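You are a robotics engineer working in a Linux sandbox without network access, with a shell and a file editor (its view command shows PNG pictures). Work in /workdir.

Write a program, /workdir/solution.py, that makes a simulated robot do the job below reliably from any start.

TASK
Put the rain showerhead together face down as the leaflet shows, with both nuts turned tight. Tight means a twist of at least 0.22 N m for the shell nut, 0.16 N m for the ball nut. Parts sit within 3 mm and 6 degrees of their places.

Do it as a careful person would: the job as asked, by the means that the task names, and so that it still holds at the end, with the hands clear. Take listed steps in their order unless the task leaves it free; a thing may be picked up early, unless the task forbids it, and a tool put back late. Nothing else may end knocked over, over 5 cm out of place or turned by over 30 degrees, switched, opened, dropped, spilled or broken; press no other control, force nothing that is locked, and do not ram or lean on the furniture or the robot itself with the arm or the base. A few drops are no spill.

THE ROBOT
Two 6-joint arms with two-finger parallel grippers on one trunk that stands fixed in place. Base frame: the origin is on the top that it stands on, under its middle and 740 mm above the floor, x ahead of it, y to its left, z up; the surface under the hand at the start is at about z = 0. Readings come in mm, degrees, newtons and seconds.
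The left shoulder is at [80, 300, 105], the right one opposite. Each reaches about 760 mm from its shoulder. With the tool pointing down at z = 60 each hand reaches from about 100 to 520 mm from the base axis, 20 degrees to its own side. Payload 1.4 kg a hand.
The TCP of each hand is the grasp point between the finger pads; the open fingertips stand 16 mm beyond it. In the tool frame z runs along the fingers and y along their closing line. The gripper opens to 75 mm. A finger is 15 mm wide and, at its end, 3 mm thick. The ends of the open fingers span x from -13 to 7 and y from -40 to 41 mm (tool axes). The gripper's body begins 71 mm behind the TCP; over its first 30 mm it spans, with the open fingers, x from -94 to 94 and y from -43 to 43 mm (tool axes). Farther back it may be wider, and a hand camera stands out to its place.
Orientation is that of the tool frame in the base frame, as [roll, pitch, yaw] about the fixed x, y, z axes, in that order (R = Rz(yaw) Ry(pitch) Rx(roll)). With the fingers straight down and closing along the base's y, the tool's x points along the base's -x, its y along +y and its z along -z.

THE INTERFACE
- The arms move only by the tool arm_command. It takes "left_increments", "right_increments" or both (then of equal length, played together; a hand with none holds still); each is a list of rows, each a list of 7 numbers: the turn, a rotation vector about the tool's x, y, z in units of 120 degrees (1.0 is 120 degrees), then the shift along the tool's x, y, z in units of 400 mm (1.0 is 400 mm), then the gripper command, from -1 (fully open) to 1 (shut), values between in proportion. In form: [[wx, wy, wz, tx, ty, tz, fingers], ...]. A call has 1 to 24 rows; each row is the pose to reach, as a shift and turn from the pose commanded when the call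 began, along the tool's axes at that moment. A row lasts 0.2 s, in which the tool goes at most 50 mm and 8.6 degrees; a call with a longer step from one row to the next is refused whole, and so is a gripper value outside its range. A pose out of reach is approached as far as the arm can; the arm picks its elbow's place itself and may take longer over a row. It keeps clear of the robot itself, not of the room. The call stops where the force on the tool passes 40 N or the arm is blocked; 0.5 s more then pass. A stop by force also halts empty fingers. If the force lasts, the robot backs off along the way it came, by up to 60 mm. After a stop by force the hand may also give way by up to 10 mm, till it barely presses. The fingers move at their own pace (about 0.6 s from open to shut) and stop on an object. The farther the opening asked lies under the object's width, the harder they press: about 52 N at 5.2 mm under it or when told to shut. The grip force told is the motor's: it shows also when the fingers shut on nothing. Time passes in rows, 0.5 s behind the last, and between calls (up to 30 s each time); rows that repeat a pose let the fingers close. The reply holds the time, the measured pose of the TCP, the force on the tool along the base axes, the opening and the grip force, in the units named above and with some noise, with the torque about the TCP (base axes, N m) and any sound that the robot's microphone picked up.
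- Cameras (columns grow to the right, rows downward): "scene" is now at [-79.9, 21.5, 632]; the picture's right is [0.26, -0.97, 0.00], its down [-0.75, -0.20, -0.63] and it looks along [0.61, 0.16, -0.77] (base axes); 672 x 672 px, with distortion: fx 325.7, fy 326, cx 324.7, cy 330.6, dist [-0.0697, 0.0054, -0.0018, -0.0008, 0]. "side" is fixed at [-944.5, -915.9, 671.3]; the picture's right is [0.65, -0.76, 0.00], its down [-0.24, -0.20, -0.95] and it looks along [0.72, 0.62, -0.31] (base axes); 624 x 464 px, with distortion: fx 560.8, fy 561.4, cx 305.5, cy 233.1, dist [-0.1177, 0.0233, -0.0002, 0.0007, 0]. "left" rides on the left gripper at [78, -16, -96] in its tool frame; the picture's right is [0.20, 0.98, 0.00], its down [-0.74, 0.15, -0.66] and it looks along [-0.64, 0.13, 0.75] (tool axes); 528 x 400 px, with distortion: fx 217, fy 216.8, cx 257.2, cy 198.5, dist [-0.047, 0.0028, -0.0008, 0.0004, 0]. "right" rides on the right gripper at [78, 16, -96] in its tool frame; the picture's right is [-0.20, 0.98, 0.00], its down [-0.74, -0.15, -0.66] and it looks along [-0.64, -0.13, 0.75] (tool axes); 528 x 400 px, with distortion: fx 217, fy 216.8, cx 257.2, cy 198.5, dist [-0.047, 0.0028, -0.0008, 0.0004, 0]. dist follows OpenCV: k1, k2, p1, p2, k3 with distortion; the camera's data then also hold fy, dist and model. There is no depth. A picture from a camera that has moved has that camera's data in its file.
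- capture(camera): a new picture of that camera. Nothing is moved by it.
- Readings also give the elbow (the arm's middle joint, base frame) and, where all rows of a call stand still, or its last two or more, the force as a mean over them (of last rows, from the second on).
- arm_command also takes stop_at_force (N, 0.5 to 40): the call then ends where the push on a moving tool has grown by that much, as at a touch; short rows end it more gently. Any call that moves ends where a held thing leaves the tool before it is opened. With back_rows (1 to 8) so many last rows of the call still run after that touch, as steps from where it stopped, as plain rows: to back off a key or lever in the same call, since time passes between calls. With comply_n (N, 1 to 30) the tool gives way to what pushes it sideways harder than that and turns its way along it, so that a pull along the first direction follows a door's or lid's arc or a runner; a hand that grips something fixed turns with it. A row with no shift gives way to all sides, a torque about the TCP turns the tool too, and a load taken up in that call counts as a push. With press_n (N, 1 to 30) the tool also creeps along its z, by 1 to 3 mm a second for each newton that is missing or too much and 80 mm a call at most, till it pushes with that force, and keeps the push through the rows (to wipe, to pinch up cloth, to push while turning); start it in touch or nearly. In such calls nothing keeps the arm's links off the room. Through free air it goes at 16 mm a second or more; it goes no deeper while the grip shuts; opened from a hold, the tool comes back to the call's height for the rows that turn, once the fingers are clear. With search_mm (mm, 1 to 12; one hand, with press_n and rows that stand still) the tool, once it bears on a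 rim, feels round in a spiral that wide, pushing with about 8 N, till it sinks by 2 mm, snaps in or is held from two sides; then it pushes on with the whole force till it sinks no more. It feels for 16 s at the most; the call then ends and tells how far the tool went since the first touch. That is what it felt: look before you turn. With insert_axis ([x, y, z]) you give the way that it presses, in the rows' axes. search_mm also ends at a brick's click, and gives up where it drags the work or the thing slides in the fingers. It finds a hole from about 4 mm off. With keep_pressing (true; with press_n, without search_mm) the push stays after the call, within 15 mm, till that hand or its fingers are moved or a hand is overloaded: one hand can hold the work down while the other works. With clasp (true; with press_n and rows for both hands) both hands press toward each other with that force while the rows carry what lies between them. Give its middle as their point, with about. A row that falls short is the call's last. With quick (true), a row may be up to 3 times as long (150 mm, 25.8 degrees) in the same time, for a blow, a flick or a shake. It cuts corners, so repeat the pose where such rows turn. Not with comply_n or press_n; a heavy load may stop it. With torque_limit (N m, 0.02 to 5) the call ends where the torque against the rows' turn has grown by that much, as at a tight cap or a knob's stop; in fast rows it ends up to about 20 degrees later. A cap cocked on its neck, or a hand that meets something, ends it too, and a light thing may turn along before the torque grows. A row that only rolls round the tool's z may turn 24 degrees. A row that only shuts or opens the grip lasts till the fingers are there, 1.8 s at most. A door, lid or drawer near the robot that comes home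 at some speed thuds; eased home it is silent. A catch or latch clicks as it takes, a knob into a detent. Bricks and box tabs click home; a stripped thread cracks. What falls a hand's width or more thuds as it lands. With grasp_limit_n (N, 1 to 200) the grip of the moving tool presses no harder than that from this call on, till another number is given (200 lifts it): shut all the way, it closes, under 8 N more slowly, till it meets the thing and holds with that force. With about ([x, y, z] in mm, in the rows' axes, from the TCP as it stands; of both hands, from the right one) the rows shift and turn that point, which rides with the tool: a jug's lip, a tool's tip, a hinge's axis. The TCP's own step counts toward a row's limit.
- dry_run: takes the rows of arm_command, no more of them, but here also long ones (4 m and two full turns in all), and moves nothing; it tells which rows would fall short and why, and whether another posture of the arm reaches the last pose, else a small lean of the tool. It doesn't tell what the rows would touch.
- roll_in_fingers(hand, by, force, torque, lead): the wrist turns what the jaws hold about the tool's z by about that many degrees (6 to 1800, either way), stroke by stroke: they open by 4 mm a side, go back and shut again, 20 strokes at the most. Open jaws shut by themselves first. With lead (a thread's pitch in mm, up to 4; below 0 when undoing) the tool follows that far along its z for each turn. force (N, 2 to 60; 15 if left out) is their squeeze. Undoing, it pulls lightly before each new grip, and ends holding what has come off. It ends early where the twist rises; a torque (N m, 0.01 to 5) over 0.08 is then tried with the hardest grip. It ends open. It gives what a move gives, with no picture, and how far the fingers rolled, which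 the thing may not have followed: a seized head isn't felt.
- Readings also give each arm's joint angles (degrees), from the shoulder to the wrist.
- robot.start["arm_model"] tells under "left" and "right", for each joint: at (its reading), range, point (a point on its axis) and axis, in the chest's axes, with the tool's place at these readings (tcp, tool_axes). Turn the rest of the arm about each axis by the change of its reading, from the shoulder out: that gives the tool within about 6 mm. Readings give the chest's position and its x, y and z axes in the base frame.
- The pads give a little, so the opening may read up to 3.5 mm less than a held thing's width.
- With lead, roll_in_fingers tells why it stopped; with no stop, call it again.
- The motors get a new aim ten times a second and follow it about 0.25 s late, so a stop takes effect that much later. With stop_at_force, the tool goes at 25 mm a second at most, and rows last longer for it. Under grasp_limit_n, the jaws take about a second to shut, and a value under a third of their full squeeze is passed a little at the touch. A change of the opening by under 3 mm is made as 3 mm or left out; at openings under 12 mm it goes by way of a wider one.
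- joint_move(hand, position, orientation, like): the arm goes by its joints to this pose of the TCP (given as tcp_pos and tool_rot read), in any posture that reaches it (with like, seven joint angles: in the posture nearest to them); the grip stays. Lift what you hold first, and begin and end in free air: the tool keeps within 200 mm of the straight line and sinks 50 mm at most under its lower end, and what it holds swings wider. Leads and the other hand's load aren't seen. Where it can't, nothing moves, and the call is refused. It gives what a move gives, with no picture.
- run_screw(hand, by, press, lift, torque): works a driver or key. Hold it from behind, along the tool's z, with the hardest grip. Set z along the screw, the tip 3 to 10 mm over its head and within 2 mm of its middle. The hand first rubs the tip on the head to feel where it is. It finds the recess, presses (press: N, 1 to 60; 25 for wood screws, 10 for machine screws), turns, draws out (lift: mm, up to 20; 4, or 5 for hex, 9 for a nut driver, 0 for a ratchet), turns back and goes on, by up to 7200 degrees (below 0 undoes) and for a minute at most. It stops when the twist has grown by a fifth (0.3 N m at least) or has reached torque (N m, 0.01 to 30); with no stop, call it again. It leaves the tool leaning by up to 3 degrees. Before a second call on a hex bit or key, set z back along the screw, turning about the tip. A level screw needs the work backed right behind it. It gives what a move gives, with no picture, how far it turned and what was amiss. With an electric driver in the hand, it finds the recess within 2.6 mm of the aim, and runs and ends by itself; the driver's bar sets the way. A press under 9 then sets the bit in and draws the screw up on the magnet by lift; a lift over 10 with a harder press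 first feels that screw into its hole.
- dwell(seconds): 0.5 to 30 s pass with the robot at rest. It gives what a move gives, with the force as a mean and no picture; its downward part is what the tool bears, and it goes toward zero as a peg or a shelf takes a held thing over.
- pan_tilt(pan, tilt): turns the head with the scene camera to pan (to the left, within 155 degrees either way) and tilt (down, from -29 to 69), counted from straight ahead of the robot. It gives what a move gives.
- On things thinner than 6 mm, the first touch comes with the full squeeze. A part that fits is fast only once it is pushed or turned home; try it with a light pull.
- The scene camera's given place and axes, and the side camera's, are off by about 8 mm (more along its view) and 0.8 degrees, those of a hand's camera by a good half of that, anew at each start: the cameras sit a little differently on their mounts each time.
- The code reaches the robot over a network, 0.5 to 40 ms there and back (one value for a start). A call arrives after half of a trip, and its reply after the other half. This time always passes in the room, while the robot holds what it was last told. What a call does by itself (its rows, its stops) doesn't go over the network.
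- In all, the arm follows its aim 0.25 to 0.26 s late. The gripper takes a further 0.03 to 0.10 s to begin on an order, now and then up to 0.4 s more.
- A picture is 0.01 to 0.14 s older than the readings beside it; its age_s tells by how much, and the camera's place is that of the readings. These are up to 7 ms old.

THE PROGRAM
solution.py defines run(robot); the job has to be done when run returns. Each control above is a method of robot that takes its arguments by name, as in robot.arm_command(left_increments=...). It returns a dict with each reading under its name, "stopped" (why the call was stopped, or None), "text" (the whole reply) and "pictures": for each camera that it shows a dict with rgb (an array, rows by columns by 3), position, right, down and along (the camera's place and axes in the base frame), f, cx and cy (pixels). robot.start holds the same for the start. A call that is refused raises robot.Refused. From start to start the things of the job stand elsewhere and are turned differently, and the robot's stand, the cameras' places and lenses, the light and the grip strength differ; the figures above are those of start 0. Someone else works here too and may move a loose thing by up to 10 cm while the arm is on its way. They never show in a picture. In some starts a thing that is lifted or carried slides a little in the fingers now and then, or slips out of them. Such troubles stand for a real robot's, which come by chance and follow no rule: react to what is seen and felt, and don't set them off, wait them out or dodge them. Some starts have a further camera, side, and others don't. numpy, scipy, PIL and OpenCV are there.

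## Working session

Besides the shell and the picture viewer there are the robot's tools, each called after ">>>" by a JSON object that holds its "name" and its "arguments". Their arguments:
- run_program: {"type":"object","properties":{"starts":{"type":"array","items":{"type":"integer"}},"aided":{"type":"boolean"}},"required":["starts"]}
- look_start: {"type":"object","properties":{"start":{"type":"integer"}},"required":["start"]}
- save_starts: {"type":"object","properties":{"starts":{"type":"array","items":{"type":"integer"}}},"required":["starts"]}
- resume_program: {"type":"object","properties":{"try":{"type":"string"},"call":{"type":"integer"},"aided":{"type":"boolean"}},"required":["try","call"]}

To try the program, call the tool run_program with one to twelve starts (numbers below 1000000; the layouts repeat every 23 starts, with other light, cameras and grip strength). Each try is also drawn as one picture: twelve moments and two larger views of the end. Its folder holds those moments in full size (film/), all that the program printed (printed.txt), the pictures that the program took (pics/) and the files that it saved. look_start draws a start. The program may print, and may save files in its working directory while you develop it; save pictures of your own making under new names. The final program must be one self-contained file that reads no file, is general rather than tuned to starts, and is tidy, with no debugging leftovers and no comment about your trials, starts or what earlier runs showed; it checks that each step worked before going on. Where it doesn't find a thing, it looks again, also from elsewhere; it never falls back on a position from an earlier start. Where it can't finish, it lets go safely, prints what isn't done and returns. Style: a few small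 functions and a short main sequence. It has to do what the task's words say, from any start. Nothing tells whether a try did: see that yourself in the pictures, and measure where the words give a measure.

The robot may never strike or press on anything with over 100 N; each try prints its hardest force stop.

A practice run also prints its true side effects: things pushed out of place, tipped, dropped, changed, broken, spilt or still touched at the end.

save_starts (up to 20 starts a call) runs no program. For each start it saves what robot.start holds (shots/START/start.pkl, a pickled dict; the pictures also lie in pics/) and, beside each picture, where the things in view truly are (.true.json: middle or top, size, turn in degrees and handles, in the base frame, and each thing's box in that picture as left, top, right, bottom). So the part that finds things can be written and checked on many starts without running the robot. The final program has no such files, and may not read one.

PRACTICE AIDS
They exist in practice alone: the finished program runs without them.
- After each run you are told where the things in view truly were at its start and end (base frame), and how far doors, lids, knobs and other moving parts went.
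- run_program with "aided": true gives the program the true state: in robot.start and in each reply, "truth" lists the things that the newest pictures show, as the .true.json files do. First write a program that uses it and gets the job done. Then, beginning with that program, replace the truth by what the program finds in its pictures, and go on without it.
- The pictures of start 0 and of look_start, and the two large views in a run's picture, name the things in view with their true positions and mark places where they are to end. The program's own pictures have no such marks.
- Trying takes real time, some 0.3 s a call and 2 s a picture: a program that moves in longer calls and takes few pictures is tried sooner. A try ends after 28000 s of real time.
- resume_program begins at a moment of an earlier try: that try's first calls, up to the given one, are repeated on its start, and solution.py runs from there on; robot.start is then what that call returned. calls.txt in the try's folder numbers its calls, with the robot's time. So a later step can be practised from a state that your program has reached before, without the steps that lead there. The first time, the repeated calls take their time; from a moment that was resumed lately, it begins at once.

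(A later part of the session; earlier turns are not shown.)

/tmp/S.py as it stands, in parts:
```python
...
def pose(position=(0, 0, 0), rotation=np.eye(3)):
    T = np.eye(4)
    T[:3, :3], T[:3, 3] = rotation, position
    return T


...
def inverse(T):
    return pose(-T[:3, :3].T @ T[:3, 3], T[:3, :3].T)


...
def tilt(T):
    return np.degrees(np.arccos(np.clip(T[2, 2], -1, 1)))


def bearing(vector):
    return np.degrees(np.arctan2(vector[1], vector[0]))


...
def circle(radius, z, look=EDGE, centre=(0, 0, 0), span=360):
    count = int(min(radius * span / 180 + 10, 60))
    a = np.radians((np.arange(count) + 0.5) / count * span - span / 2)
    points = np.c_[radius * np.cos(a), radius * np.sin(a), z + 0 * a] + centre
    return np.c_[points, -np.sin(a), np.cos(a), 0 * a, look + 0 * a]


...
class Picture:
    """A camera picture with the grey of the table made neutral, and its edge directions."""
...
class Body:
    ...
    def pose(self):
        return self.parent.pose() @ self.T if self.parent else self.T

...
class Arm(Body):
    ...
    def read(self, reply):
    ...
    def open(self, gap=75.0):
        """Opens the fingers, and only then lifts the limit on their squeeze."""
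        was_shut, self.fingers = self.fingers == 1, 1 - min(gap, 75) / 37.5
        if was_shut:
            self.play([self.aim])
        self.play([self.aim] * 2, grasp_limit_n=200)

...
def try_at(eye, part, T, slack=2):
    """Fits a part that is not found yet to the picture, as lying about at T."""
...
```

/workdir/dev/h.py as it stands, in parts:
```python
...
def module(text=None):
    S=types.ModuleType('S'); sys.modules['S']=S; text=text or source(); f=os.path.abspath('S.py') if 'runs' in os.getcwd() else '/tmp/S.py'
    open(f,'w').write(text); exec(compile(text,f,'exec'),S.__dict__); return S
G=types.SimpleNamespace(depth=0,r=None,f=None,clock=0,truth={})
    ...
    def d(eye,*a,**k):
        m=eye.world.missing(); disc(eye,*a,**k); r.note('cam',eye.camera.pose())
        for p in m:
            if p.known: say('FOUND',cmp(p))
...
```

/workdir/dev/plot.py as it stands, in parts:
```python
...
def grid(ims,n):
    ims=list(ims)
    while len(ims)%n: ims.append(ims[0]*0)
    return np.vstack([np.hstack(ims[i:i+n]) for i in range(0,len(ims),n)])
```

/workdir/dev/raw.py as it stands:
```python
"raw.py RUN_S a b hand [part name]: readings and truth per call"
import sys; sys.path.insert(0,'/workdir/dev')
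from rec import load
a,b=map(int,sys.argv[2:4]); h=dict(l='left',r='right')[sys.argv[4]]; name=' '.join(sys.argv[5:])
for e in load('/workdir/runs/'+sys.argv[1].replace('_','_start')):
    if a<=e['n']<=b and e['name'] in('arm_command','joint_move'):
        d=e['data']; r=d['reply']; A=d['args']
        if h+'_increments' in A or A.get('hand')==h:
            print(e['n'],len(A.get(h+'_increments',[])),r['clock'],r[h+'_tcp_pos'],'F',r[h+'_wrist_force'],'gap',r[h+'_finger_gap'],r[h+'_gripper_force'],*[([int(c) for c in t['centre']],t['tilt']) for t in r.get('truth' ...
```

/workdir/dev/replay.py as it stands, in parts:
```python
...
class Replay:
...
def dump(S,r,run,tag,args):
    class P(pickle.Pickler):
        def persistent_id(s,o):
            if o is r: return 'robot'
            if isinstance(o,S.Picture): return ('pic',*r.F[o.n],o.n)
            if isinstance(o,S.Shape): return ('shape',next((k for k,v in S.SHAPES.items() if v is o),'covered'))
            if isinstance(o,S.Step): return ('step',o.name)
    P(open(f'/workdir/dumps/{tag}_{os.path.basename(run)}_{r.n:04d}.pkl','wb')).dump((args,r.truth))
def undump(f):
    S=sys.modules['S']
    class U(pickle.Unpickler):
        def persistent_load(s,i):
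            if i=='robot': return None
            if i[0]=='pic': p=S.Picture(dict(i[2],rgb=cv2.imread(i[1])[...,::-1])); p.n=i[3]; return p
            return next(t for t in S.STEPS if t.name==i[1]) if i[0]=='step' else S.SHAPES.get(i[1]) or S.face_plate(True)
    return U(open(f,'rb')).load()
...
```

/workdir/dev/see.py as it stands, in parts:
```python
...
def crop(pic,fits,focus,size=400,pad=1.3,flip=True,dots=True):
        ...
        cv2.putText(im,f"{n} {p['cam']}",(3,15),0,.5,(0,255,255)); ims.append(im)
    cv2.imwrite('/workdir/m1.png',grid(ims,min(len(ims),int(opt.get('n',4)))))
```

>>> {"name": "run_program", "arguments": {"starts": [1,2,4,5,8,9], "aided": true}}

```text
start 1: the program ran to its end; ended at 601 s after 518 calls; force stops 0; side effects: none; picture: runs/051_start1/film.png
truly, at the start (base frame, mm): face plate middle [368.0, 69.0, 38.0], turned -60.0 degrees; nozzle pad middle [301.0, -132.0, 10.0], turned -76.0 degrees; nozzle pad middle [158.0, 47.0, 10.0], turned 119.0 degrees; nozzle pad middle [194.0, -121.0, 10.0], turned 92.0 degrees; nozzle pad middle [537.0, -209.0, 10.0], turned -102.0 degrees; nozzle pad middle [416.0, -200.0, 10.0], turned 145.0 degrees; nozzle pad middle [398.0, -322.0, 10.0], turned -143.0 degrees; jet ring middle [525.0, 80.0, 4.0], turned -48.0 degrees; spreader disc middle [354.0, 293.0, 7.0], turned -109.0 degrees; stem seal middle [510.0, -59.0, 4.0], turned 15.0 degrees; back shell middle [582.0, 466.0, 17.0], turned 133.0 degrees; flow limiter middle [314.0, -330.0, 6.0], turned -12.0 degrees; ball seat middle [504.0, -271.0, 5.0], turned 93.0 degrees; ball joint middle [511.0, 149.0, 20.0], turned -79.0 degrees; inlet strainer middle [238.0, 405.0, 8.0], turned -73.0 degrees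; shell nut middle [574.0, 294.0, 5.0], turned 38.0 degrees
truly, at the end (base frame, mm): face plate middle [232.0, -9.0, 38.0], turned -83.0 degrees; nozzle pad middle [301.0, -132.0, 10.0], turned -76.0 degrees; nozzle pad middle [227.0, 183.0, 10.0], turned 173.0 degrees; nozzle pad middle [249.0, -245.0, 10.0], turned 37.0 degrees; nozzle pad middle [537.0, -209.0, 10.0], turned -102.0 degrees; nozzle pad middle [416.0, -200.0, 10.0], turned 145.0 degrees; nozzle pad middle [398.0, -322.0, 10.0], turned -143.0 degrees; jet ring middle [525.0, 80.0, 4.0], turned -48.0 degrees; spreader disc middle [354.0, 292.0, 7.0], turned -109.0 degrees; stem seal middle [510.0, -59.0, 4.0], turned 15.0 degrees; back shell middle [582.0, 466.0, 17.0], turned 133.0 degrees; flow limiter middle [283.0, -235.0, 6.0], turned 10.0 degrees; ball seat middle [504.0, -271.0, 5.0], turned 93.0 degrees; ball joint middle [330.0, 145.0, 20.0], turned -115.0 degrees; inlet strainer middle [288.0, 420.0, 8.0], turned 54.0 degrees; shell nut middle [574.0, 294.0, 5.0], turned 38.0 degrees

start 2: the program ran to its end; ended at 581 s after 498 calls; force stops 0; side effects: none; picture: runs/051_start2/film.png
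truly, at the start (base frame, mm): face plate middle [421.0, -174.0, 38.0], turned -58.0 degrees; nozzle pad middle [394.0, -339.0, 10.0], turned -171.0 degrees; nozzle pad middle [218.0, -267.0, 10.0], turned -56.0 degrees; nozzle pad middle [348.0, -641.0, 10.0], turned 177.0 degrees; nozzle pad middle [448.0, -426.0, 10.0], turned -6.0 degrees; nozzle pad middle [643.0, -585.0, 10.0], turned 163.0 degrees; nozzle pad middle [479.0, -548.0, 10.0], turned -82.0 degrees; jet ring middle [282.0, -498.0, 4.0], turned -83.0 degrees; spreader disc middle [186.0, 81.0, 7.0], turned -148.0 degrees; stem seal middle [580.0, -326.0, 4.0], turned -156.0 degrees; back shell middle [408.0, 136.0, 17.0], turned 178.0 degrees; flow limiter middle [215.0, -405.0, 6.0], turned 3.0 degrees; ball seat middle [550.0, -451.0, 5.0], turned 145.0 degrees; ball joint middle [185.0, -144.0, 20.0], turned 115.0 degrees; inlet strainer middle [439.0, -1.0, 8.0], turned 158.0 degrees; shell nut middle [511.0, 11.0, 5.0], turned 8.0 degrees
truly, at the end (base frame, mm): face plate middle [228.0, 2.0, 38.0], turned -17.0 degrees; nozzle pad middle [394.0, -339.0, 10.0], turned -171.0 degrees; nozzle pad middle [218.0, -267.0, 10.0], turned -56.0 degrees; nozzle pad middle [348.0, -641.0, 10.0], turned 177.0 degrees; nozzle pad middle [448.0, -426.0, 10.0], turned -6.0 degrees; nozzle pad middle [643.0, -585.0, 10.0], turned 163.0 degrees; nozzle pad middle [479.0, -548.0, 10.0], turned -82.0 degrees; jet ring middle [282.0, -498.0, 4.0], turned -83.0 degrees; spreader disc middle [256.0, 276.0, 7.0], turned -139.0 degrees; stem seal middle [580.0, -326.0, 4.0], turned -156.0 degrees; back shell middle [409.0, 135.0, 17.0], turned 178.0 degrees; flow limiter middle [227.0, -411.0, 6.0], turned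 3.0 degrees; ball seat middle [550.0, -451.0, 5.0], turned 145.0 degrees; ball joint middle [87.0, 87.0, 20.0], turned 27.0 degrees; inlet strainer middle [268.0, 139.0, 8.0], turned -21.0 degrees; shell nut middle [511.0, 11.0, 5.0], turned 8.0 degrees

start 4: the program ran to its end; ended at 1095 s after 780 calls; force stops 0; side effects: none; picture: runs/051_start4/film.png
truly, at the start (base frame, mm): face plate middle [378.0, 56.0, 38.0], turned -92.0 degrees; nozzle pad middle [266.0, 92.0, 10.0], turned -1.0 degrees; nozzle pad middle [372.0, -393.0, 10.0], turned -66.0 degrees; nozzle pad middle [425.0, -88.0, 10.0], turned -120.0 degrees; nozzle pad middle [179.0, -238.0, 10.0], turned -173.0 degrees; nozzle pad middle [362.0, -273.0, 10.0], turned 62.0 degrees; nozzle pad middle [480.0, -326.0, 10.0], turned -55.0 degrees; jet ring middle [535.0, -23.0, 4.0], turned -158.0 degrees; spreader disc middle [155.0, 131.0, 7.0], turned -96.0 degrees; stem seal middle [246.0, -29.0, 4.0], turned -4.0 degrees; back shell middle [456.0, 376.0, 17.0], turned -90.0 degrees; flow limiter middle [232.0, -166.0, 6.0], turned 14.0 degrees; ball seat middle [563.0, -318.0, 5.0], turned -154.0 degrees; ball joint middle [292.0, 533.0, 20.0], turned -106.0 degrees; inlet strainer middle [344.0, 531.0, 8.0], turned 51.0 degrees; shell nut middle [510.0, 228.0, 5.0], turned -4.0 degrees
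truly, at the end (base frame, mm): face plate middle [227.0, 1.0, 38.0], turned -116.0 degrees; nozzle pad middle [321.0, 211.0, 10.0], turned 26.0 degrees; nozzle pad middle [372.0, -393.0, 10.0], turned -66.0 degrees; nozzle pad middle [425.0, -88.0, 10.0], turned -120.0 degrees; nozzle pad middle [179.0, -238.0, 10.0], turned -173.0 degrees; nozzle pad middle [362.0, -273.0, 10.0], turned 62.0 degrees; nozzle pad middle [480.0, -326.0, 10.0], turned -55.0 degrees; jet ring middle [535.0, -23.0, 4.0], turned -158.0 degrees; spreader disc middle [303.0, 505.0, 7.0], turned 22.0 degrees; stem seal middle [316.0, -157.0, 4.0], turned -29.0 degrees; back shell middle [545.0, 422.0, 17.0], turned -90.0 degrees; flow limiter middle [252.0, -97.0, 6.0], turned 21.0 degrees; ball seat middle [563.0, -318.0, 5.0], turned -154.0 degrees; ball joint middle [392.0, 241.0, 12.0], turned 172.0 degrees; inlet strainer middle [354.0, 108.0, 8.0], turned 103.0 degrees; shell nut middle [510.0, 229.0, 5.0], turned -5.0 degrees
/workdir/dev/h.py:45: RuntimeWarning: invalid value encountered in arccos
  t=true(part); c=part.pose()[:3]@np.r_[part.shape.middle,1]; tilt=np.degrees(np.arccos(min(1,part.pose()[2,2])))

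start 5: the program ran to its end; ended at 1257 s after 1296 calls; force stops 3, the hardest at 45 N; side effects: none; picture: runs/051_start5/film.png
truly, at the start (base frame, mm): face plate middle [339.0, 66.0, 38.0], turned 174.0 degrees; nozzle pad middle [489.0, 117.0, 10.0], turned -169.0 degrees; nozzle pad middle [308.0, -93.0, 10.0], turned 104.0 degrees; nozzle pad middle [516.0, -262.0, 10.0], turned 154.0 degrees; nozzle pad middle [489.0, 312.0, 10.0], turned 132.0 degrees; nozzle pad middle [448.0, -151.0, 10.0], turned -139.0 degrees; nozzle pad middle [328.0, -189.0, 10.0], turned 113.0 degrees; jet ring middle [144.0, 25.0, 4.0], turned -153.0 degrees; spreader disc middle [326.0, 288.0, 7.0], turned 5.0 degrees; stem seal middle [461.0, -52.0, 4.0], turned 166.0 degrees; back shell middle [262.0, 530.0, 17.0], turned -84.0 degrees; flow limiter middle [210.0, -152.0, 6.0], turned -37.0 degrees; ball seat middle [117.0, -128.0, 5.0], turned -9.0 degrees; ball joint middle [454.0, 199.0, 20.0], turned 158.0 degrees; inlet strainer middle [249.0, 657.0, 8.0], turned 82.0 degrees; shell nut middle [209.0, 228.0, 5.0], turned -73.0 degrees
truly, at the end (base frame, mm): face plate middle [231.0, 0.0, 38.0], turned 154.0 degrees; nozzle pad middle [489.0, 117.0, 10.0], turned -169.0 degrees; nozzle pad middle [395.0, -287.0, 10.0], turned 66.0 degrees; nozzle pad middle [516.0, -262.0, 10.0], turned 154.0 degrees; nozzle pad middle [490.0, 311.0, 10.0], turned 129.0 degrees; nozzle pad middle [448.0, -151.0, 10.0], turned -139.0 degrees; nozzle pad middle [328.0, -189.0, 10.0], turned 113.0 degrees; jet ring middle [89.0, 103.0, 4.0], turned -141.0 degrees; spreader disc middle [405.0, 283.0, 12.0], turned 29.0 degrees; stem seal middle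 [461.0, -52.0, 4.0], turned 166.0 degrees; back shell middle [262.0, 530.0, 17.0], turned -84.0 degrees; flow limiter middle [304.0, -316.0, 6.0], turned -170.0 degrees; ball seat middle [117.0, -128.0, 5.0], turned -9.0 degrees; ball joint middle [314.0, 154.0, 20.0], turned 12.0 degrees; inlet strainer middle [360.0, 428.0, 8.0], turned 78.0 degrees; shell nut middle [209.0, 228.0, 5.0], turned -73.0 degrees

start 8: the program ran to its end; ended at 1463 s after 998 calls; force stops 0; side effects: none; picture: runs/051_start8/film.png
truly, at the start (base frame, mm): face plate middle [370.0, 185.0, 38.0], turned -96.0 degrees; nozzle pad middle [248.0, -21.0, 10.0], turned 93.0 degrees; nozzle pad middle [241.0, 261.0, 10.0], turned -156.0 degrees; nozzle pad middle [426.0, -158.0, 10.0], turned -75.0 degrees; nozzle pad middle [155.0, 145.0, 10.0], turned 177.0 degrees; nozzle pad middle [361.0, -59.0, 10.0], turned -141.0 degrees; nozzle pad middle [360.0, 35.0, 10.0], turned 147.0 degrees; jet ring middle [502.0, 316.0, 4.0], turned 112.0 degrees; spreader disc middle [189.0, 438.0, 7.0], turned -177.0 degrees; stem seal middle [483.0, -26.0, 4.0], turned 132.0 degrees; back shell middle [420.0, 508.0, 17.0], turned -12.0 degrees; flow limiter middle [457.0, 71.0, 6.0], turned -36.0 degrees; ball seat middle [170.0, 56.0, 5.0], turned 117.0 degrees; ball joint middle [343.0, 379.0, 20.0], turned 114.0 degrees; inlet strainer middle [306.0, 340.0, 8.0], turned 82.0 degrees; shell nut middle [503.0, 167.0, 5.0], turned 110.0 degrees
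truly, at the end (base frame, mm): face plate middle [227.0, 3.0, 38.0], turned -136.0 degrees; nozzle pad middle [327.0, -232.0, 10.0], turned 52.0 degrees; nozzle pad middle [241.0, 261.0, 10.0], turned -156.0 degrees; nozzle pad middle [426.0, -158.0, 10.0], turned -75.0 degrees; nozzle pad middle [155.0, 145.0, 10.0], turned 177.0 degrees; nozzle pad middle [361.0, -59.0, 10.0], turned -141.0 degrees; nozzle pad middle [360.0, 35.0, 10.0], turned 147.0 degrees; jet ring middle [502.0, 316.0, 4.0], turned 112.0 degrees; spreader disc middle [192.0, 441.0, 7.0], turned -177.0 degrees; stem seal middle [483.0, -26.0, 4.0], turned 132.0 degrees; back shell middle [420.0, 508.0, 17.0], turned -12.0 degrees; flow limiter middle [298.0, 157.0, 9.0], turned -80.0 degrees; ball seat middle [248.0, -168.0, 5.0], turned 81.0 degrees; ball joint middle [343.0, 229.0, 20.0], turned -11.0 degrees; inlet strainer middle [335.0, 334.0, 8.0], turned 47.0 degrees; shell nut middle [503.0, 167.0, 5.0], turned 110.0 degrees

start 9: the program ran to its end; ended at 732 s after 526 calls; force stops 0; side effects: none; picture: runs/051_start9/film.png
truly, at the start (base frame, mm): face plate middle [316.0, 131.0, 38.0], turned 82.0 degrees; nozzle pad middle [520.0, -157.0, 10.0], turned -108.0 degrees; nozzle pad middle [289.0, 315.0, 10.0], turned 136.0 degrees; nozzle pad middle [331.0, -51.0, 10.0], turned -105.0 degrees; nozzle pad middle [489.0, 78.0, 10.0], turned 94.0 degrees; nozzle pad middle [340.0, -165.0, 10.0], turned -17.0 degrees; nozzle pad middle [359.0, -262.0, 10.0], turned 93.0 degrees; jet ring middle [112.0, -66.0, 4.0], turned -8.0 degrees; spreader disc middle [325.0, 480.0, 7.0], turned 21.0 degrees; stem seal middle [212.0, -20.0, 4.0], turned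 73.0 degrees; back shell middle [594.0, 569.0, 17.0], turned 177.0 degrees; flow limiter middle [212.0, -226.0, 6.0], turned 104.0 degrees; ball seat middle [389.0, 9.0, 5.0], turned 137.0 degrees; ball joint middle [539.0, 143.0, 20.0], turned 138.0 degrees; inlet strainer middle [432.0, 140.0, 8.0], turned 37.0 degrees; shell nut middle [447.0, 243.0, 5.0], turned -87.0 degrees
truly, at the end (base frame, mm): face plate middle [232.0, -3.0, 38.0], turned 56.0 degrees; nozzle pad middle [520.0, -157.0, 10.0], turned -108.0 degrees; nozzle pad middle [289.0, 315.0, 10.0], turned 136.0 degrees; nozzle pad middle [406.0, 359.0, 10.0], turned -73.0 degrees; nozzle pad middle [489.0, 78.0, 10.0], turned 94.0 degrees; nozzle pad middle [340.0, -165.0, 10.0], turned -17.0 degrees; nozzle pad middle [359.0, -262.0, 10.0], turned 93.0 degrees; jet ring middle [112.0, -66.0, 4.0], turned -8.0 degrees; spreader disc middle [326.0, 479.0, 7.0], turned 21.0 degrees; stem seal middle [87.0, 100.0, 4.0], turned 73.0 degrees; back shell middle [594.0, 569.0, 17.0], turned 177.0 degrees; flow limiter middle [245.0, -114.0, 6.0], turned 143.0 degrees; ball seat middle [389.0, 9.0, 5.0], turned 137.0 degrees; ball joint middle [330.0, 213.0, 20.0], turned 91.0 degrees; inlet strainer middle [275.0, 150.0, 8.0], turned -48.0 degrees; shell nut middle [447.0, 243.0, 5.0], turned -87.0 degrees
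```

```bash
cd /workdir; for s in 1 2 4 5 8 9; do echo == $s; grep -E 'RESULT|TROUB|LANDED|Error' runs/051_start$s/trace.txt | cut -c1-130; done
```

```text
== 1
 143  167 LANDED ball joint ([414.0, 228.0, 12.0], 95)
 174  213 RESULT 1 ball joint: est [329.5 150.1  19.3] tilt 0.0 true [330 145  20] y-115 t0
 194  238 LANDED inlet strainer ([310.0, 364.0, 9.0], 66)
 223  279 TROUBLE the inlet strainer is not where it was
 258  330 RESULT 2 inlet strainer: est [285.4 425.    7.7] tilt 0.0 true [288 420   8] y54 t0
 281  358 LANDED flow limiter ([283.0, -235.0, 6.0], 0)
 295  371 TROUBLE the flow limiter is nowhere to be seen
 386  455 RESULT 2 flow limiter: est [ 286.9 -230.5    5.6] tilt 0.0 true [ 283 -235    6] y10 t0
 410  482 LANDED ball nut None
 473  531 RESULT 1 ball nut: est [ 94.2 101.   15.9] tilt 0.0
 499  559 LANDED spreader disc ([354.0, 292.0, 7.0], 0)
 513  590 RESULT 1 spreader disc: est [352.9 296.9   7. ] tilt 0.0 true [354 292   7] y-109 t0
== 2
 113  132 LANDED ball joint ([204.0, -89.0, 12.0], 95)
 225  206 RESULT 1 ball joint: est [85.8 85.  19.3] tilt 0.0 true [87 87 20] y27 t0
 255  247 LANDED inlet strainer ([481.0, 39.0, 8.0], 180)
 312  338 RESULT 1 inlet strainer: est [268.6 137.9   7.7] tilt 0.0 true [268 139   8] y-21 t0
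 339  372 LANDED flow limiter ([227.0, -411.0, 6.0], 0)
 358  385 RESULT 1 flow limiter: est [ 227.6 -412.6    5.6] tilt 0.0 true [ 227 -411    6] y3 t0
 381  411 LANDED ball nut None
 436  499 RESULT 1 ball nut: est [396.2 312.5  15.9] tilt 0.0
 462  529 LANDED spreader disc ([337.0, 253.0, 23.0], 14)
 493  576 RESULT 1 spreader disc: est [258.  276.3   7.3] tilt 0.1 true [256 276   7] y-139 t0
== 4
 154  187 LANDED ball joint ([476.0, 259.0, 12.0], 95)
 166  203 TROUBLE the ball joint is not where it was
 248  324 TROUBLE the ball joint is not where it was
 409  576 TROUBLE the ball joint is not where it was
 430  610 TROUBLE the ball joint is not where it was
 449  638 LANDED inlet strainer ([412.0, 205.0, 10.0], 90)
 463  663 TROUBLE the inlet strainer is not where it was
 480  688 TROUBLE the inlet strainer is not where it was
 620  880 RESULT 3 inlet strainer: est [352.9 109.9   7.7] tilt 0.0 true [351 115   8] y104 t0
 643  908 LANDED flow limiter ([252.0, -97.0, 6.0], 0)
 653  921 RESULT 1 flow limiter: est [ 251.8 -101.7    5.6] tilt 0.0 true [252 -97   6] y21 t0
 675  947 LANDED ball nut None
 687  961 TROUBLE the ball nut is not where it was
 721 1009 RESULT 2 ball nut: est [350.4 372.6  15.9] tilt 0.0
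 746 1038 LANDED spreader disc ([290.0, 106.0, 20.0], 11)
 775 1089 RESULT 1 spreader disc: est [312.9 497.3   7.1] tilt 0.0 true [303 505   7] y22 t0
== 5
 132  156 LANDED ball joint ([428.0, 148.0, 12.0], 95)
 218  300 RESULT 1 ball joint: est [314.1 154.7  19.3] tilt 0.0 true [314 154  20] y12 t0
 237  329 LANDED inlet strainer ([373.0, 198.0, 9.0], 66)
 269  377 RESULT 1 inlet strainer: est [359.4 428.5   7.7] tilt 0.0 true [360 428   8] y78 t0
 294  404 LANDED flow limiter ([176.0, -173.0, 6.0], 180)
 627  625 TROUBLE the flow limiter can't be got hold of
 918  848 TROUBLE the flow limiter can't be got hold of
1071  941 TROUBLE the right arm stopped: out of reach
1096  970 TROUBLE the hands are not clear
1149 1025 LANDED ball nut None
1261 1201 RESULT 1 ball nut: est [381.3  96.   15.9] tilt 0.0 true [382  95  16] y-53 t0
1281 1229 LANDED spreader disc ([405.0, 283.0, 12.0], 4)
1291 1247 RESULT 1 spreader disc: est [405.7 281.1   7.4] tilt 0.2 true [405 283  12] y29 t4
== 8
 140  170 LANDED ball joint ([352.0, 237.0, 12.0], 95)
 155  189 TROUBLE the ball joint is not where it was
 189  239 RESULT 2 ball joint: est [345.6 229.5  19.3] tilt 0.0 true [343 229  20] y-11 t0
 208  265 LANDED inlet strainer ([257.0, 333.0, 10.0], 90)
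 273  343 RESULT 1 inlet strainer: est [337.2 334.7   7.6] tilt 0.0 true [335 334   8] y47 t0
 295  373 LANDED flow limiter ([489.0, 52.0, 6.0], 180)
 457  632 TROUBLE the flow limiter can't be got hold of
 581  826 TROUBLE the flow limiter is not where it was
 740 1078 TROUBLE the flow limiter can't be got hold of
 899 1337 TROUBLE the flow limiter can't be got hold of
 920 1366 LANDED ball nut None
 930 1378 RESULT 1 ball nut: est [393.1 101.5  16. ] tilt 0.0
 954 1407 LANDED spreader disc ([192.0, 441.0, 7.0], 0)
 993 1453 RESULT 1 spreader disc: est [192.9 441.5   7. ] tilt 0.0 true [192 441   7] y-177 t0
== 9
 136  170 LANDED ball joint ([426.0, 192.0, 12.0], 95)
 194  256 RESULT 1 ball joint: est [327.6 219.1  19.3] tilt 0.0 true [330 213  20] y91 t0
 212  281 LANDED inlet strainer ([498.0, 158.0, 8.0], 180)
 263  364 RESULT 1 inlet strainer: est [274.6 154.9   7.7] tilt 0.0 true [275 150   8] y-48 t0
 286  393 LANDED flow limiter ([245.0, -114.0, 6.0], 0)
 296  405 RESULT 1 flow limiter: est [ 246.2 -109.6    5.6] tilt 0.0 true [ 245 -114    6] y143 t0
 319  434 LANDED ball nut None
 355  495 TROUBLE the ball nut is not where it was
 388  521 TROUBLE the ball nut is not where it was
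 475  652 RESULT 3 ball nut: est [364.8 151.5  16. ] tilt 0.0
 496  682 LANDED spreader disc ([326.0, 479.0, 7.0], 0)
 521  721 RESULT 1 spreader disc: est [317.6 492.4   7. ] tilt 0.0 true [326 479   7] y21 t0
```

```bash
cd /workdir/dev; cat T; ./T 051_8 295 460 170 | grep -E 'LIES|choose|shut|dip|load|!|>set_down' | head -42
```

```text
#!/bin/bash
# T RUN a b [width]
awk -v a=$2 -v b=$3 '$1>=a && $1<=b' /workdir/runs/$(echo $1 | sed 's/_/_start/')/trace.txt | grep -v "END\|${X:-poise}" | sed 's/ = None//; s/  */ /g; s/\[ /[/g' | cut -c1-${4:-200}; echo
 300 376 choose_grasp flow_limiter (15,25,0,35,42) . = (26.22,-30.15,42,L) [1]
 304 382 choose_grasp flow_limiter (15,25,0,35,42) . = (60.57,54.17,25,R) [1]
 309 392 LIES flow limiter: est [491.2 52. 5.6] tilt 180.0 true [489 52 6] y152 t180 t180d0:42 t0d0:27 t90d40:12 t90d70:12 t90d50:9 t90d60:5
 310 392 choose_grasp flow_limiter (15,25,0,35,42) . = (154.65,-39.42,42,L) [1]
 319 409 dip L [483.2 55.6 17.4] [0. 0. 12.] = 1.49 [1] [0.9 1.2 -0.1] [-1.9 1.1 2.3] 
 320 412 shut L 15 [1] 16.80 13.90
 322 413 load 0.65/1/26 [-0.2 -0.1 0.1 2.1 -0.5 0. ]
 322 413 >set_down L [295.7 158.4 0. ]
 325 419 load 0.64/9/26 [1.3 0.7 -0.5 -1.9 2.2 0.2]
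 327 422 dip L [306.8 160.2 17.9] [0.9 -0.3 8.7] 2 = 3.10 [1] [2.3 -1.6 0.5] [-3.1 -0.2 4.7] flow limiter: est [295.4 159. 13.1] tilt 104.1 true [294 159 10] y-129 t103
 330 426 choose_grasp flow_limiter (15,25,0,35,42) . = (7.19,-30.92,15,L) [0]
 332 429 choose_grasp flow_limiter (15,25,0,35,42) . = (18.95,59.08,15,L) [0]
 334 433 LIES flow limiter: est [297.9 159.4 8.9] tilt 90.0 true [297 160 9] y-82 t90 t90d10:31 t90d0:26 t90d20:23 t90d-170:17 t90d-10:16 t90d180:15
 334 433 choose_grasp flow_limiter (15,25,0,35,42) . = (95.73,6.87,-36,L) [0]
 341 443 dip L [307.4 160.7 18.9] [0. 0. 12.] = -0.60 [1] [-1.5 -1. -0.5] [-4.9 1.2 1.3] 
 342 446 shut L 15 [1] 16.80 14.20
 344 447 load 0.72/5/53 [-2.5 0.2 0.2 -0.1 -2.1 -0.3]
 344 447 >set_down L [295.7 158.4 0. ]
 346 451 load 0.88/2/55 [-1.4 0.1 -0.3 0.3 0.4 -0.2]
 348 454 dip L [294. 159.1 15.8] [8.6 0.3 11.6] 2 = 1.00 [1] [1.4 -0.7 0.5] [-6. 4.1 4.2] flow limiter: est [295.9 158.9 7.8] tilt 11.5 true [298 156 8] y161 t167
 351 459 choose_grasp flow_limiter (15,25,0,35,42) . = (7.25,-30.89,15,L) [0]
 353 461 choose_grasp flow_limiter (15,25,0,35,42) . = (18.95,59.11,15,L) [0]
 355 465 LIES flow limiter: est [302.4 155. 5.6] tilt 180.0 true [300 155 6] y160 t180 t180d0:36 t0d0:16 t90d70:14 t90d80:12 t90d-20:10 t90d-30:9
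 355 465 choose_grasp flow_limiter (15,25,0,35,42) . = (145.41,-36.00,42,L) [0]
 363 479 dip L [299.1 157.1 17.4] [0. 0. 12.] = -0.11 [1] [0.4 -0.9 0.5] [-2.4 2.5 1.2] 
 364 482 shut L 15 [1] 16.80 14.70
 366 483 load 0.69/1/22 [-0.8 -0.2 -0.2 -0. 0.9 -0.1]
 366 483 >set_down L [295.7 158.4 0. ]
 368 488 load 0.59/7/23 [1.9 1.3 -0.8 -0.4 0.4 0.5]
 370 491 dip L [305.1 159.6 19.8] [-1.2 0.2 9.3] 2 = -1.34 [1] [-0.5 0.7 1.7] [-3.8 1.6 2.5] flow limiter: est [296.3 159.8 8.6] tilt 104.2 true [296 160 10] y-124 t106
 373 495 choose_grasp flow_limiter (15,25,0,35,42) . = (7.20,-30.68,15,L) [0]
 375 498 choose_grasp flow_limiter (15,25,0,35,42) . = (18.94,59.32,15,L) [0]
 377 502 LIES flow limiter: est [299.8 166.4 8.9] tilt 90.0 true [298 166 9] y99 t90 t90d10:28 t90d20:26 t90d0:24 t90d-170:18 t90d-160:13 t90d180:9
 377 502 choose_grasp flow_limiter (15,25,0,35,42) . = (117.93,8.94,-36,L) [0]
 385 514 dip L [309.3 167.9 18.8] [0. 0. 12.] = -0.50 [1] [-0.9 -0.4 -0.3] [-3.6 0.8 1.2] 
 386 517 shut L 15 [1] 17.00 14.90
 388 518 load 0.74/3/53 [-2.2 0.1 0.2 -0.1 -1.6 -0.2]
 388 518 >set_down L [295.7 158.4 0. ]
 390 522 load 0.85/2/56 [-0.2 -0.2 -0.3 0.2 0.4 0.3]
 392 526 dip L [292.5 160.4 16.9] [7.9 -0. 13.6] 2 = 0.87 [1] [0.9 0. 0.1] [-6.2 3.5 4.3] flow limiter: est [296.1 158.2 7.7] tilt 11.9 true [297 156 8] y123 t167
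 395 530 choose_grasp flow_limiter (15,25,0,35,42) . = (7.26,-30.99,15,L) [0]
 397 532 choose_grasp flow_limiter (15,25,0,35,42) . = (18.96,59.01,15,L) [0]
```

```bash
cd /workdir/dev; cat > exd.py <<'E'
"dumps the worlds at each view of examine: exd.py RUN_startS"
from replay import *
run='/workdir/runs/'+sys.argv[1]
text=open(run+'/S.py').read(); import re
text=re.sub(r'\n( +)(finds = \[try_at\(arm, part, T)',r'\n\1DUMP(arm, part, poses)\n\1\2',text)
S=module(text); r=Replay(run); S.print=lambda *a:0
init=S.Picture.__init__
def pi(s,d): init(s,d); s.n=d['n']
S.Picture.__init__=pi
S.DUMP=lambda *a:dump(S,r,run,'examine',a)
import h; h.module=lambda:S
import drops
drops.hook=lambda S,robot:robot; drops.say=lambda *a:0; G.r=r
os.makedirs('/tmp/'+sys.argv[1],exist_ok=True); os.chdir('/tmp/'+sys.argv[1])
try: drops.run(r)
except End: pass
print(sys.argv[1],r.n,'of',max(r.C))
E
for s in 8 5 4 1 2 9; do echo 051_start$s; done | timeout 570 xargs -P2 -I{} python exd.py {} 2>&1 | tail; ls ../dumps | grep -c examine
```

```text
051_start5 1296 of 1296
051_start8 998 of 998
051_start1 518 of 518
051_start2 498 of 498
051_start4 780 of 780
051_start9 526 of 526
214
```

```bash
cd /workdir/dev; cat > exv.py <<'E'
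"exv.py start:n ... : examine views, plain and with the best fit"
from replay import *
import see
from plot import grid
S=see.S; ims=[]
ev=lambda f:(f.agreement-f.surprise/150-.4)*len(f.marks) if f and f.colour>.5 else 0
for a in sys.argv[1:]:
    s,n=a.split(':'); fs=[f for f in sorted(glob.glob(f'/workdir/dumps/examine_{os.environ.get("R","051")}_start{s}_*')) if int(f[-8:-4])<=int(n)][-2:]
    for f in fs:
        (arm,part,poses),truth=undump(f); F=[S.try_at(arm,part,T,5) for T in poses]; b=max(range(len(F)),key=lambda i:ev(F[i])); fd=F[b]
        foc=[(0,0,S.inverse(arm.camera.pose())@poses[0],np.vstack([S.circle(part.shape.extent,z) for z in (0,part.shape.height)]))]
        for d in ([],[(0,1,fd.T,fd.marks)] if fd else []): ims.append(see.crop(arm.picture,d,foc,170,float(os.environ.get('P',1))))
        cv2.putText(ims[-2],f'{s}:{f[-8:-4]}',(2,12),0,.45,(0,255,255)); cv2.putText(ims[-1],f't{S.tilt(poses[b]):.0f} d{S.bearing(poses[b][:3,2]):.0f} {ev(fd):.0f}',(2,12),0,.45,(0,255,255))
cv2.imwrite('/workdir/m1.png',grid(ims,8))
E
P=1.2 python exv.py 8:334 8:377 5:360 1:223 4:166 4:248 4:463 4:480 8:155 9:355 9:388 4:687
```

```text
(no output)
```

View /workdir/m1.png

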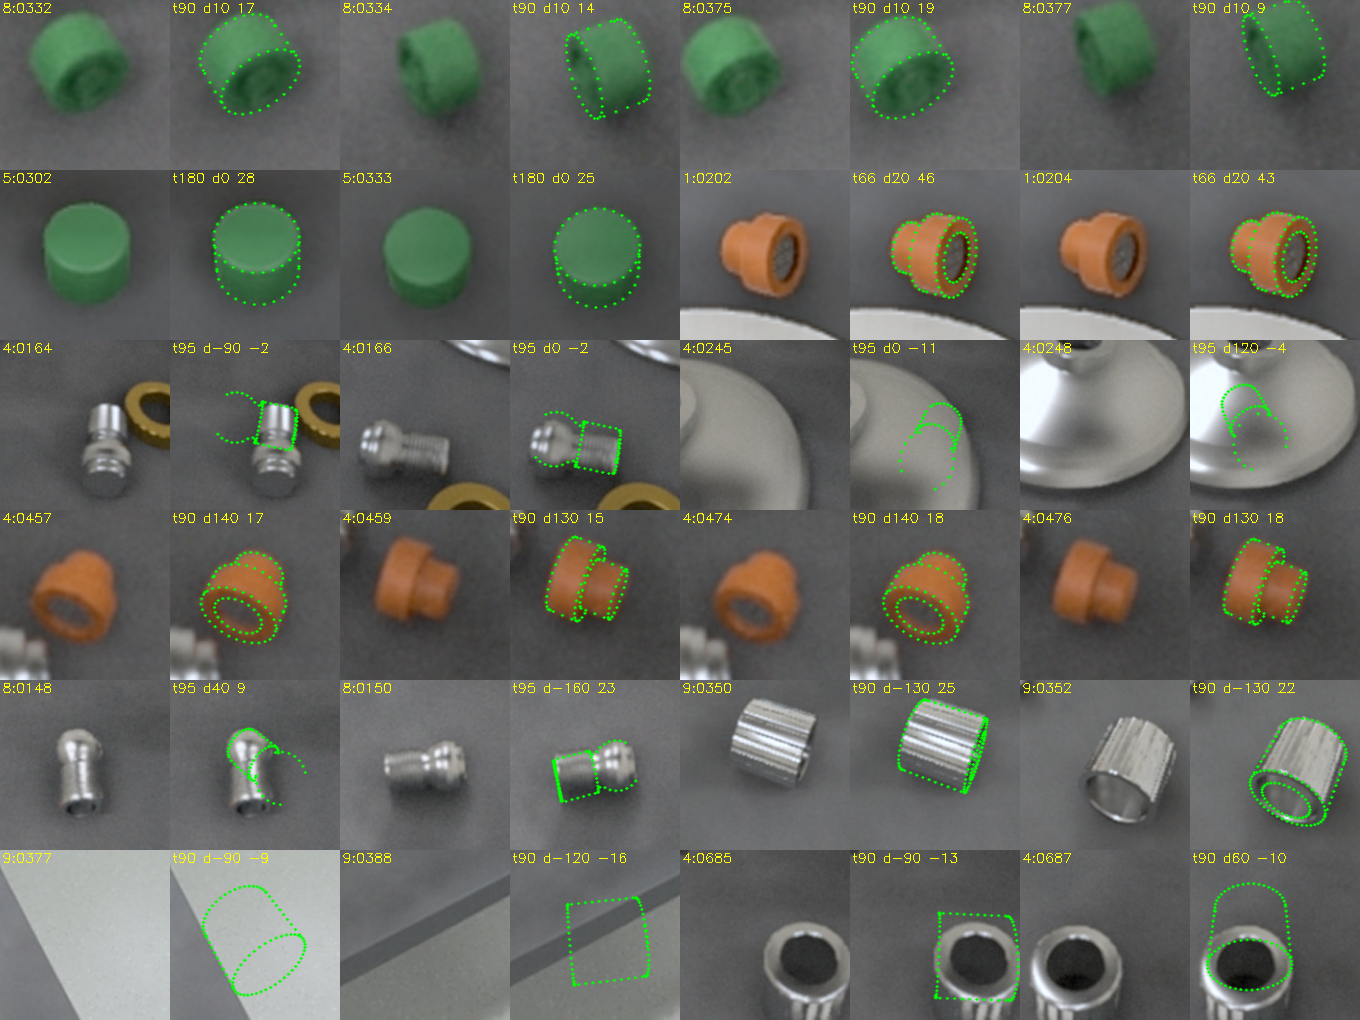

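```bash
cd /workdir/dev; ./T 051_1 204 223 150 | head -24; ./T 051_4 459 463 150; ./T 051_8 150 155 150; ./T 051_5 294 345 190 | head -30;  grep -n -B2 -A1 'force' ../runs/051_start5/trace.txt | cut -c1-200 | head -20
```

```text
 204 250 look L spdisc:0.99/2
 204 250 LIES inlet strainer: est [308.2 369.5 8.6] tilt 66.0 true [310 364 9] y-82 t66 t66d20:89 t66d10:88 t66d0:81 t66d30:65 t66d-10:31 t0d0:23
 204 250 >move inlet_strainer .
 204 250 choose_grasp inlet_strainer (15,25,0,35,42) . = (169.53,119.55,15,L) [0]
 204 250 >take_hold inlet_strainer (169.53,119.55,15,L)
 205 254 travel L [313.6 367.8 60.9] [1] [1.7 -3.1 0.8]
 207 255 look L spdisc:1.00/1
 207 255 look L instra:0.90/0
 209 257 look L instra:0.89/0
 211 259 dip L [313.7 368.1 21.4] [0. 0. 12.] = 0.60 [1] [0.6 -0.3 0.5] [-2.8 -0.7 0.1] 
 212 262 shut L 15 [1] 16.20 13.80
 212 262 take_hold = L [8]
 214 263 load #0.31/2/39 #0.31/5/39 0.59/10/22 [0. 0. 0. 0. 0. 0.]
 214 263 >set_down L [287.4 426.1 0. ]
 216 272 travel L [290.7 428.1 50.1] [2] [1.5 -1.1 -0.1]
 217 272 load #0.41/9/39 #0.43/8/39 #0.35/3/22 [0. 0. 0. 0. 0. 0.]
 219 275 dip L [290.7 428.1 25.1] [-2.9 3.1 25. ] 2 = -2.18 [1] [-1.2 2.6 -0.3] [-3.6 -3.1 1.8] inlet strainer: est [289.2 426.5 5.5] tilt 0.2 true [2
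 223 279 look L #instra:0.33/1
 223 279 look L #instra:0.33/2
 223 279 FORGET inlet strainer: est [289.3 426.9 7.6] tilt 0.0 true [290 422 9] y144 t66
 223 279 CHECKPOINT 223 dump
 223 279 !set_down Trouble('the inlet strainer is not where it was')
 223 279 TROUBLE the inlet strainer is not where it was
 223 279 >recover . inlet_strainer
 459 653 look L bajoin:0.47/3 nopad:0.83/1 shnut:0.88/1 #bashel:0.14/6
 459 653 LIES inlet strainer: est [414.2 201.2 9.5] tilt 90.0 true [412 205 10] y50 t90 t90d140:32 t90d130:27 t90d150:26 t66d160:10 t90d120:1 t66d150:
 459 653 >move inlet_strainer .
 459 653 choose_grasp inlet_strainer (15,25,0,35,42) . = (98.40,-39.80,42,L) [0]
 459 653 >take_hold inlet_strainer (98.40,-39.80,42,L)
 461 662 travel L [404.7 208.8 56.6] [2] [-0. 2.4 0.5]
 463 663 look L bajoin:0.64/7 shnut:0.84/4
 463 663 look L #instra:0.39/3
 463 663 look L #instra:0.41/10
 463 663 FORGET inlet strainer: est [414.2 201.2 9.5] tilt 90.0 true [412 205 10] y50 t90
 463 663 CHECKPOINT 463 dump
 463 663 !take_hold Trouble('the inlet strainer is not where it was')
 463 663 TROUBLE the inlet strainer is not where it was
 463 663 >recover . inlet_strainer

 150 182 look L nopad:0.81/1 instra:0.84/0 shnut:0.79/1 jering:0.80/0
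 150 182 LIES ball joint: est [354.4 234.3 11.8] tilt 95.0 true [352 237 12] y96 t95 t95d-170:25 t95d-160:23 t95d40:13 t95d180:7 t95d20:6 t95d90:6
 150 182 >move ball_joint .
 150 182 choose_grasp ball_joint (15,25,0,35,42) . = (55.65,13.24,42,L) [0]
 150 182 >take_hold ball_joint (55.65,13.24,42,L)
 151 186 travel L [340.7 231. 71.9] [1] [0.5 -0.8 1.4]
 153 187 look L instra:0.86/1 shnut:0.90/2 jering:0.82/0
 153 187 look L bajoin:0.64/0
 155 189 look L #bajoin:0.34/2
 155 189 look L #bajoin:0.36/3
 155 189 FORGET ball joint: est [353.1 236.7 12. ] tilt 95.0 true [352 237 12] y96 t95
 155 189 CHECKPOINT 155 dump
 155 189 !take_hold Trouble('the ball joint is not where it was')
 155 189 TROUBLE the ball joint is not where it was
 155 189 >recover . ball_joint

 294 404 LANDED flow limiter ([176.0, -173.0, 6.0], 180)
 294 404 >recover . flow_limiter
 298 407 look S baseat:0.80/0 shnut:0.85/0 stseal:0.81/0 instra:0.60/2 nopad:0.74/0 nopad:0.67/0 nopad:0.74/0 nopad:0.69/0 nopad:0.74/0 nopad:0.75/0
 298 407 FOUND flow limiter: est [175. -172.8 5.6] tilt 0.0 true [176 -173 6] y-82 t180
 298 407 >search .
 298 407 >examine flow_limiter
 299 407 choose_grasp flow_limiter (15,25,0,35,42) . = (8.00,17.89,15,R) [1]
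 301 411 travel R [178. -167.1 57.3] [2] [-0.9 0.3 -0.1]
 302 411 look R baseat:0.94/1 nopad:0.92/0 faplat:0.81/1
 323 411 choose_grasp flow_limiter (15,25,0,35,42) . = (17.39,107.89,0,R) [21]
 332 417 travel R [180.7 -166.5 55.2] [9] [-1.1 -1.1 0.1]
 333 417 look R baseat:0.89/0 nopad:0.92/0 faplat:0.85/1
 333 417 LIES flow limiter: est [175.4 -173.2 5.6] tilt 180.0 true [176 -173 6] y-82 t180 t180d0:53 t0d0:33 t90d100:21 t90d0:19 t90d10:19 t90d110:19
 333 417 >move flow_limiter .
 344 417 choose_grasp flow_limiter (15,25,0,35,42) . = (175.23,84.11,47,R) [11]
 344 417 >take_hold flow_limiter (175.23,84.11,47,R)

739-1075  948   travel R [ 282.6 -275.1   39.1] = None [2] [-1.1  2.4 -1.5]
740-1076  948   load 0.66/8/44 [-1.9  0.4  0.2  0.1  0.8 -0.5]
741:1081  954    TEXT stopped in row 4 (right hand): the force on the tool passed its limit at 45 N (the readings are from after the stop); the commanded pose is now the measured one
742:1082  954   !poise Trouble('the right arm stopped: stopped in row 4 (right hand): the force on the tool passed its limit at 45 N (the readings are from after the stop); the commanded pose is now t
743-1083  956  >set_down R [ 289.9 -292.     0. ]
744-1084  958   travel R [ 284.8 -288.1   38.8] = None [1] [ -7.8  -2.8 -10. ]
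745-1085  958   load #0.82/2/22 #0.82/2/22 #0.95/1/22 [0. 0. 0. 0. 0. 0.]
746:1087  960    TEXT stopped (right hand): the force on the tool passed its limit at 40 N (the readings are from after the stop); the commanded pose is now the measured one
747:1089  963    TEXT stopped (right hand): the force on the tool passed its limit at 44 N (the readings are from after the stop); the commanded pose is now the measured one
748-1090  964   !poise Trouble('something is in the way of the right arm')
```

```bash
cd /workdir/dev; X=zzz ./T 051_5 1035 1082 170 | tail -24; ./T 051_5 345 630 150 | grep -E 'LIES|>take' | head -12; python see.py 051_start4 463:strainer pad=2 size=300; cp ../m1.png /tmp/a.png; python see.py 051_start8 153:joint 155:joint pad=1.6 size=300; cp ../m1.png /tmp/b.png; python see.py 051_start1 214:strainer pad=2 size=300; python -c "
import cv2,numpy as np
cv2.imwrite('/workdir/m1.png',np.hstack([cv2.imread(f) for f in ('/tmp/a.png','/tmp/b.png','/workdir/m1.png')]))"
```

```text
1035 932 dip R [228.9 -154.1 20.2] [0. 0. 12.] = 0.27 [1] [0.3 -0. -0.1] [-3.7 -1.6 2.2] 
1036 934 shut R 15 [1] 17.00 9.90
1036 934 take_hold = R [10]
1038 936 load 0.92/3/38 [-0.6 -0.7 -0.5 -1.7 -1. 0.1]
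1038 936 >set_down R [222.3 -158.9 0. ]
1070 940 TEXT right hand out of reach, approached as far as the arm can: row 14 (row 14: the arm would meet the robot's body; short by 3.0 mm and 6.0 degrees)
1071 941 !travel Trouble('the right arm stopped: out of reach')
1071 941 TROUBLE the right arm stopped: out of reach
1071 941 >recover . flow_limiter
1073 944 >set_down R [289.1 -280. 0. ]
1075 948 travel R [282.6 -275.1 39.1] [2] [-1.1 2.4 -1.5]
1076 948 load 0.66/8/44 [-1.9 0.4 0.2 0.1 0.8 -0.5]
1081 954 TEXT stopped in row 4 (right hand): the force on the tool passed its limit at 45 N (the readings are from after the stop); the commanded pose is now the measured
1082 954 !poise Trouble('the right arm stopped: stopped in row 4 (right hand): the force on the tool passed its limit at 45 N (the readings are from after the stop); the 

 380 455 LIES flow limiter: est [236.7 -154.6 8.9] tilt 90.0 true [237 -154 9] y-49 t90 t90d-150:70 t90d-140:65 t90d40:59 t90d-130:58 t90d50:58 t90d30
 391 455 >take_hold flow_limiter (105.27,38.12,15,R)
 423 484 LIES flow limiter: est [228.6 -168.6 8.9] tilt 90.0 true [229 -169 9] y-52 t90 t90d-150:66 t90d-140:58 t90d40:56 t90d-130:54 t90d-160:50 t90d
 434 484 >take_hold flow_limiter (104.52,33.65,15,R)
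 466 512 LIES flow limiter: est [227.4 -169.5 8.9] tilt 90.0 true [228 -169 9] y-52 t90 t90d-150:68 t90d-140:63 t90d-160:56 t90d30:55 t90d40:52 t90d50
 477 512 >take_hold flow_limiter (104.55,32.19,15,R)
 509 541 LIES flow limiter: est [228.1 -168.7 8.9] tilt 90.0 true [229 -169 9] y-52 t90 t90d-150:64 t90d-140:62 t90d-130:54 t90d-160:51 t90d40:49 t90d
 520 541 >take_hold flow_limiter (104.50,33.31,15,R)
 552 570 LIES flow limiter: est [228.6 -168.1 8.9] tilt 90.0 true [229 -168 9] y-52 t90 t90d-150:70 t90d-140:64 t90d-130:52 t90d-160:52 t90d30:52 t90d
 563 570 >take_hold flow_limiter (104.55,33.49,15,R)
 597 601 LIES flow limiter: est [230.2 -167.8 8.9] tilt 90.0 true [231 -168 9] y-52 t90 t90d-150:69 t90d-140:59 t90d40:54 t90d-130:49 t90d30:45 t90d50
 608 601 >take_hold flow_limiter (104.70,30.92,15,R)
```

View /workdir/m1.png

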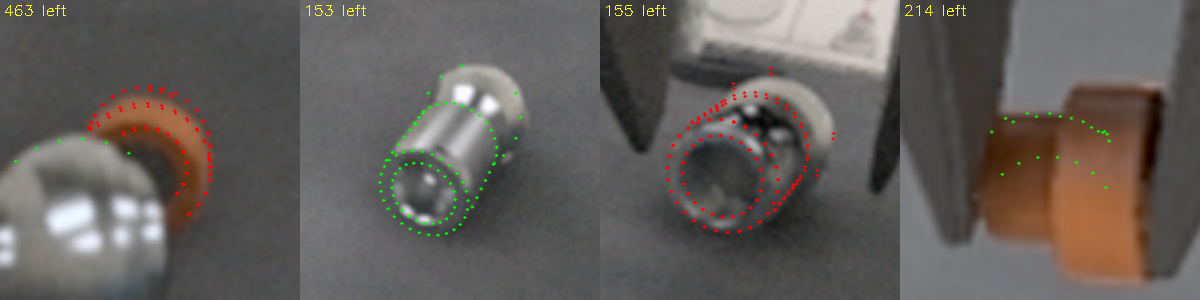

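```bash
cd /workdir/dev; python raw.py 051_5 1075 1083 r | cut -c1-220; python see.py 051_start5 1076:all 1085:all size=500
```

```text
1075 18 947.9 [286.3, -279.1, 30.6] F [-1.4, 0.0, 2.4] gap 17.0 9.7
1077 5 949.5 [291.6, -273.6, 19.4] F [-5.5, -1.3, 24.5] gap 17.0 10.3
1078 0 950.2 [291.9, -273.2, 19.4] F [-5.9, -0.4, 25.5] gap 17.0 10.2
1079 4 951.5 [291.0, -274.5, 17.6] F [-6.8, -2.5, 34.8] gap 17.0 9.8
1080 0 952.3 [290.8, -274.6, 17.4] F [-7.6, -4.0, 35.2] gap 17.0 9.6
1081 4 953.8 [291.8, -272.5, 21.0] F [-3.1, -0.4, 6.2] gap 17.0 9.7
1082 0 954.5 [291.7, -272.4, 21.1] F [-0.2, 0.6, 2.2] gap 17.0 10.0
1083 7 956.4 [291.9, -274.5, 63.3] F [2.0, -0.7, -4.0] gap 17.0 9.7
```

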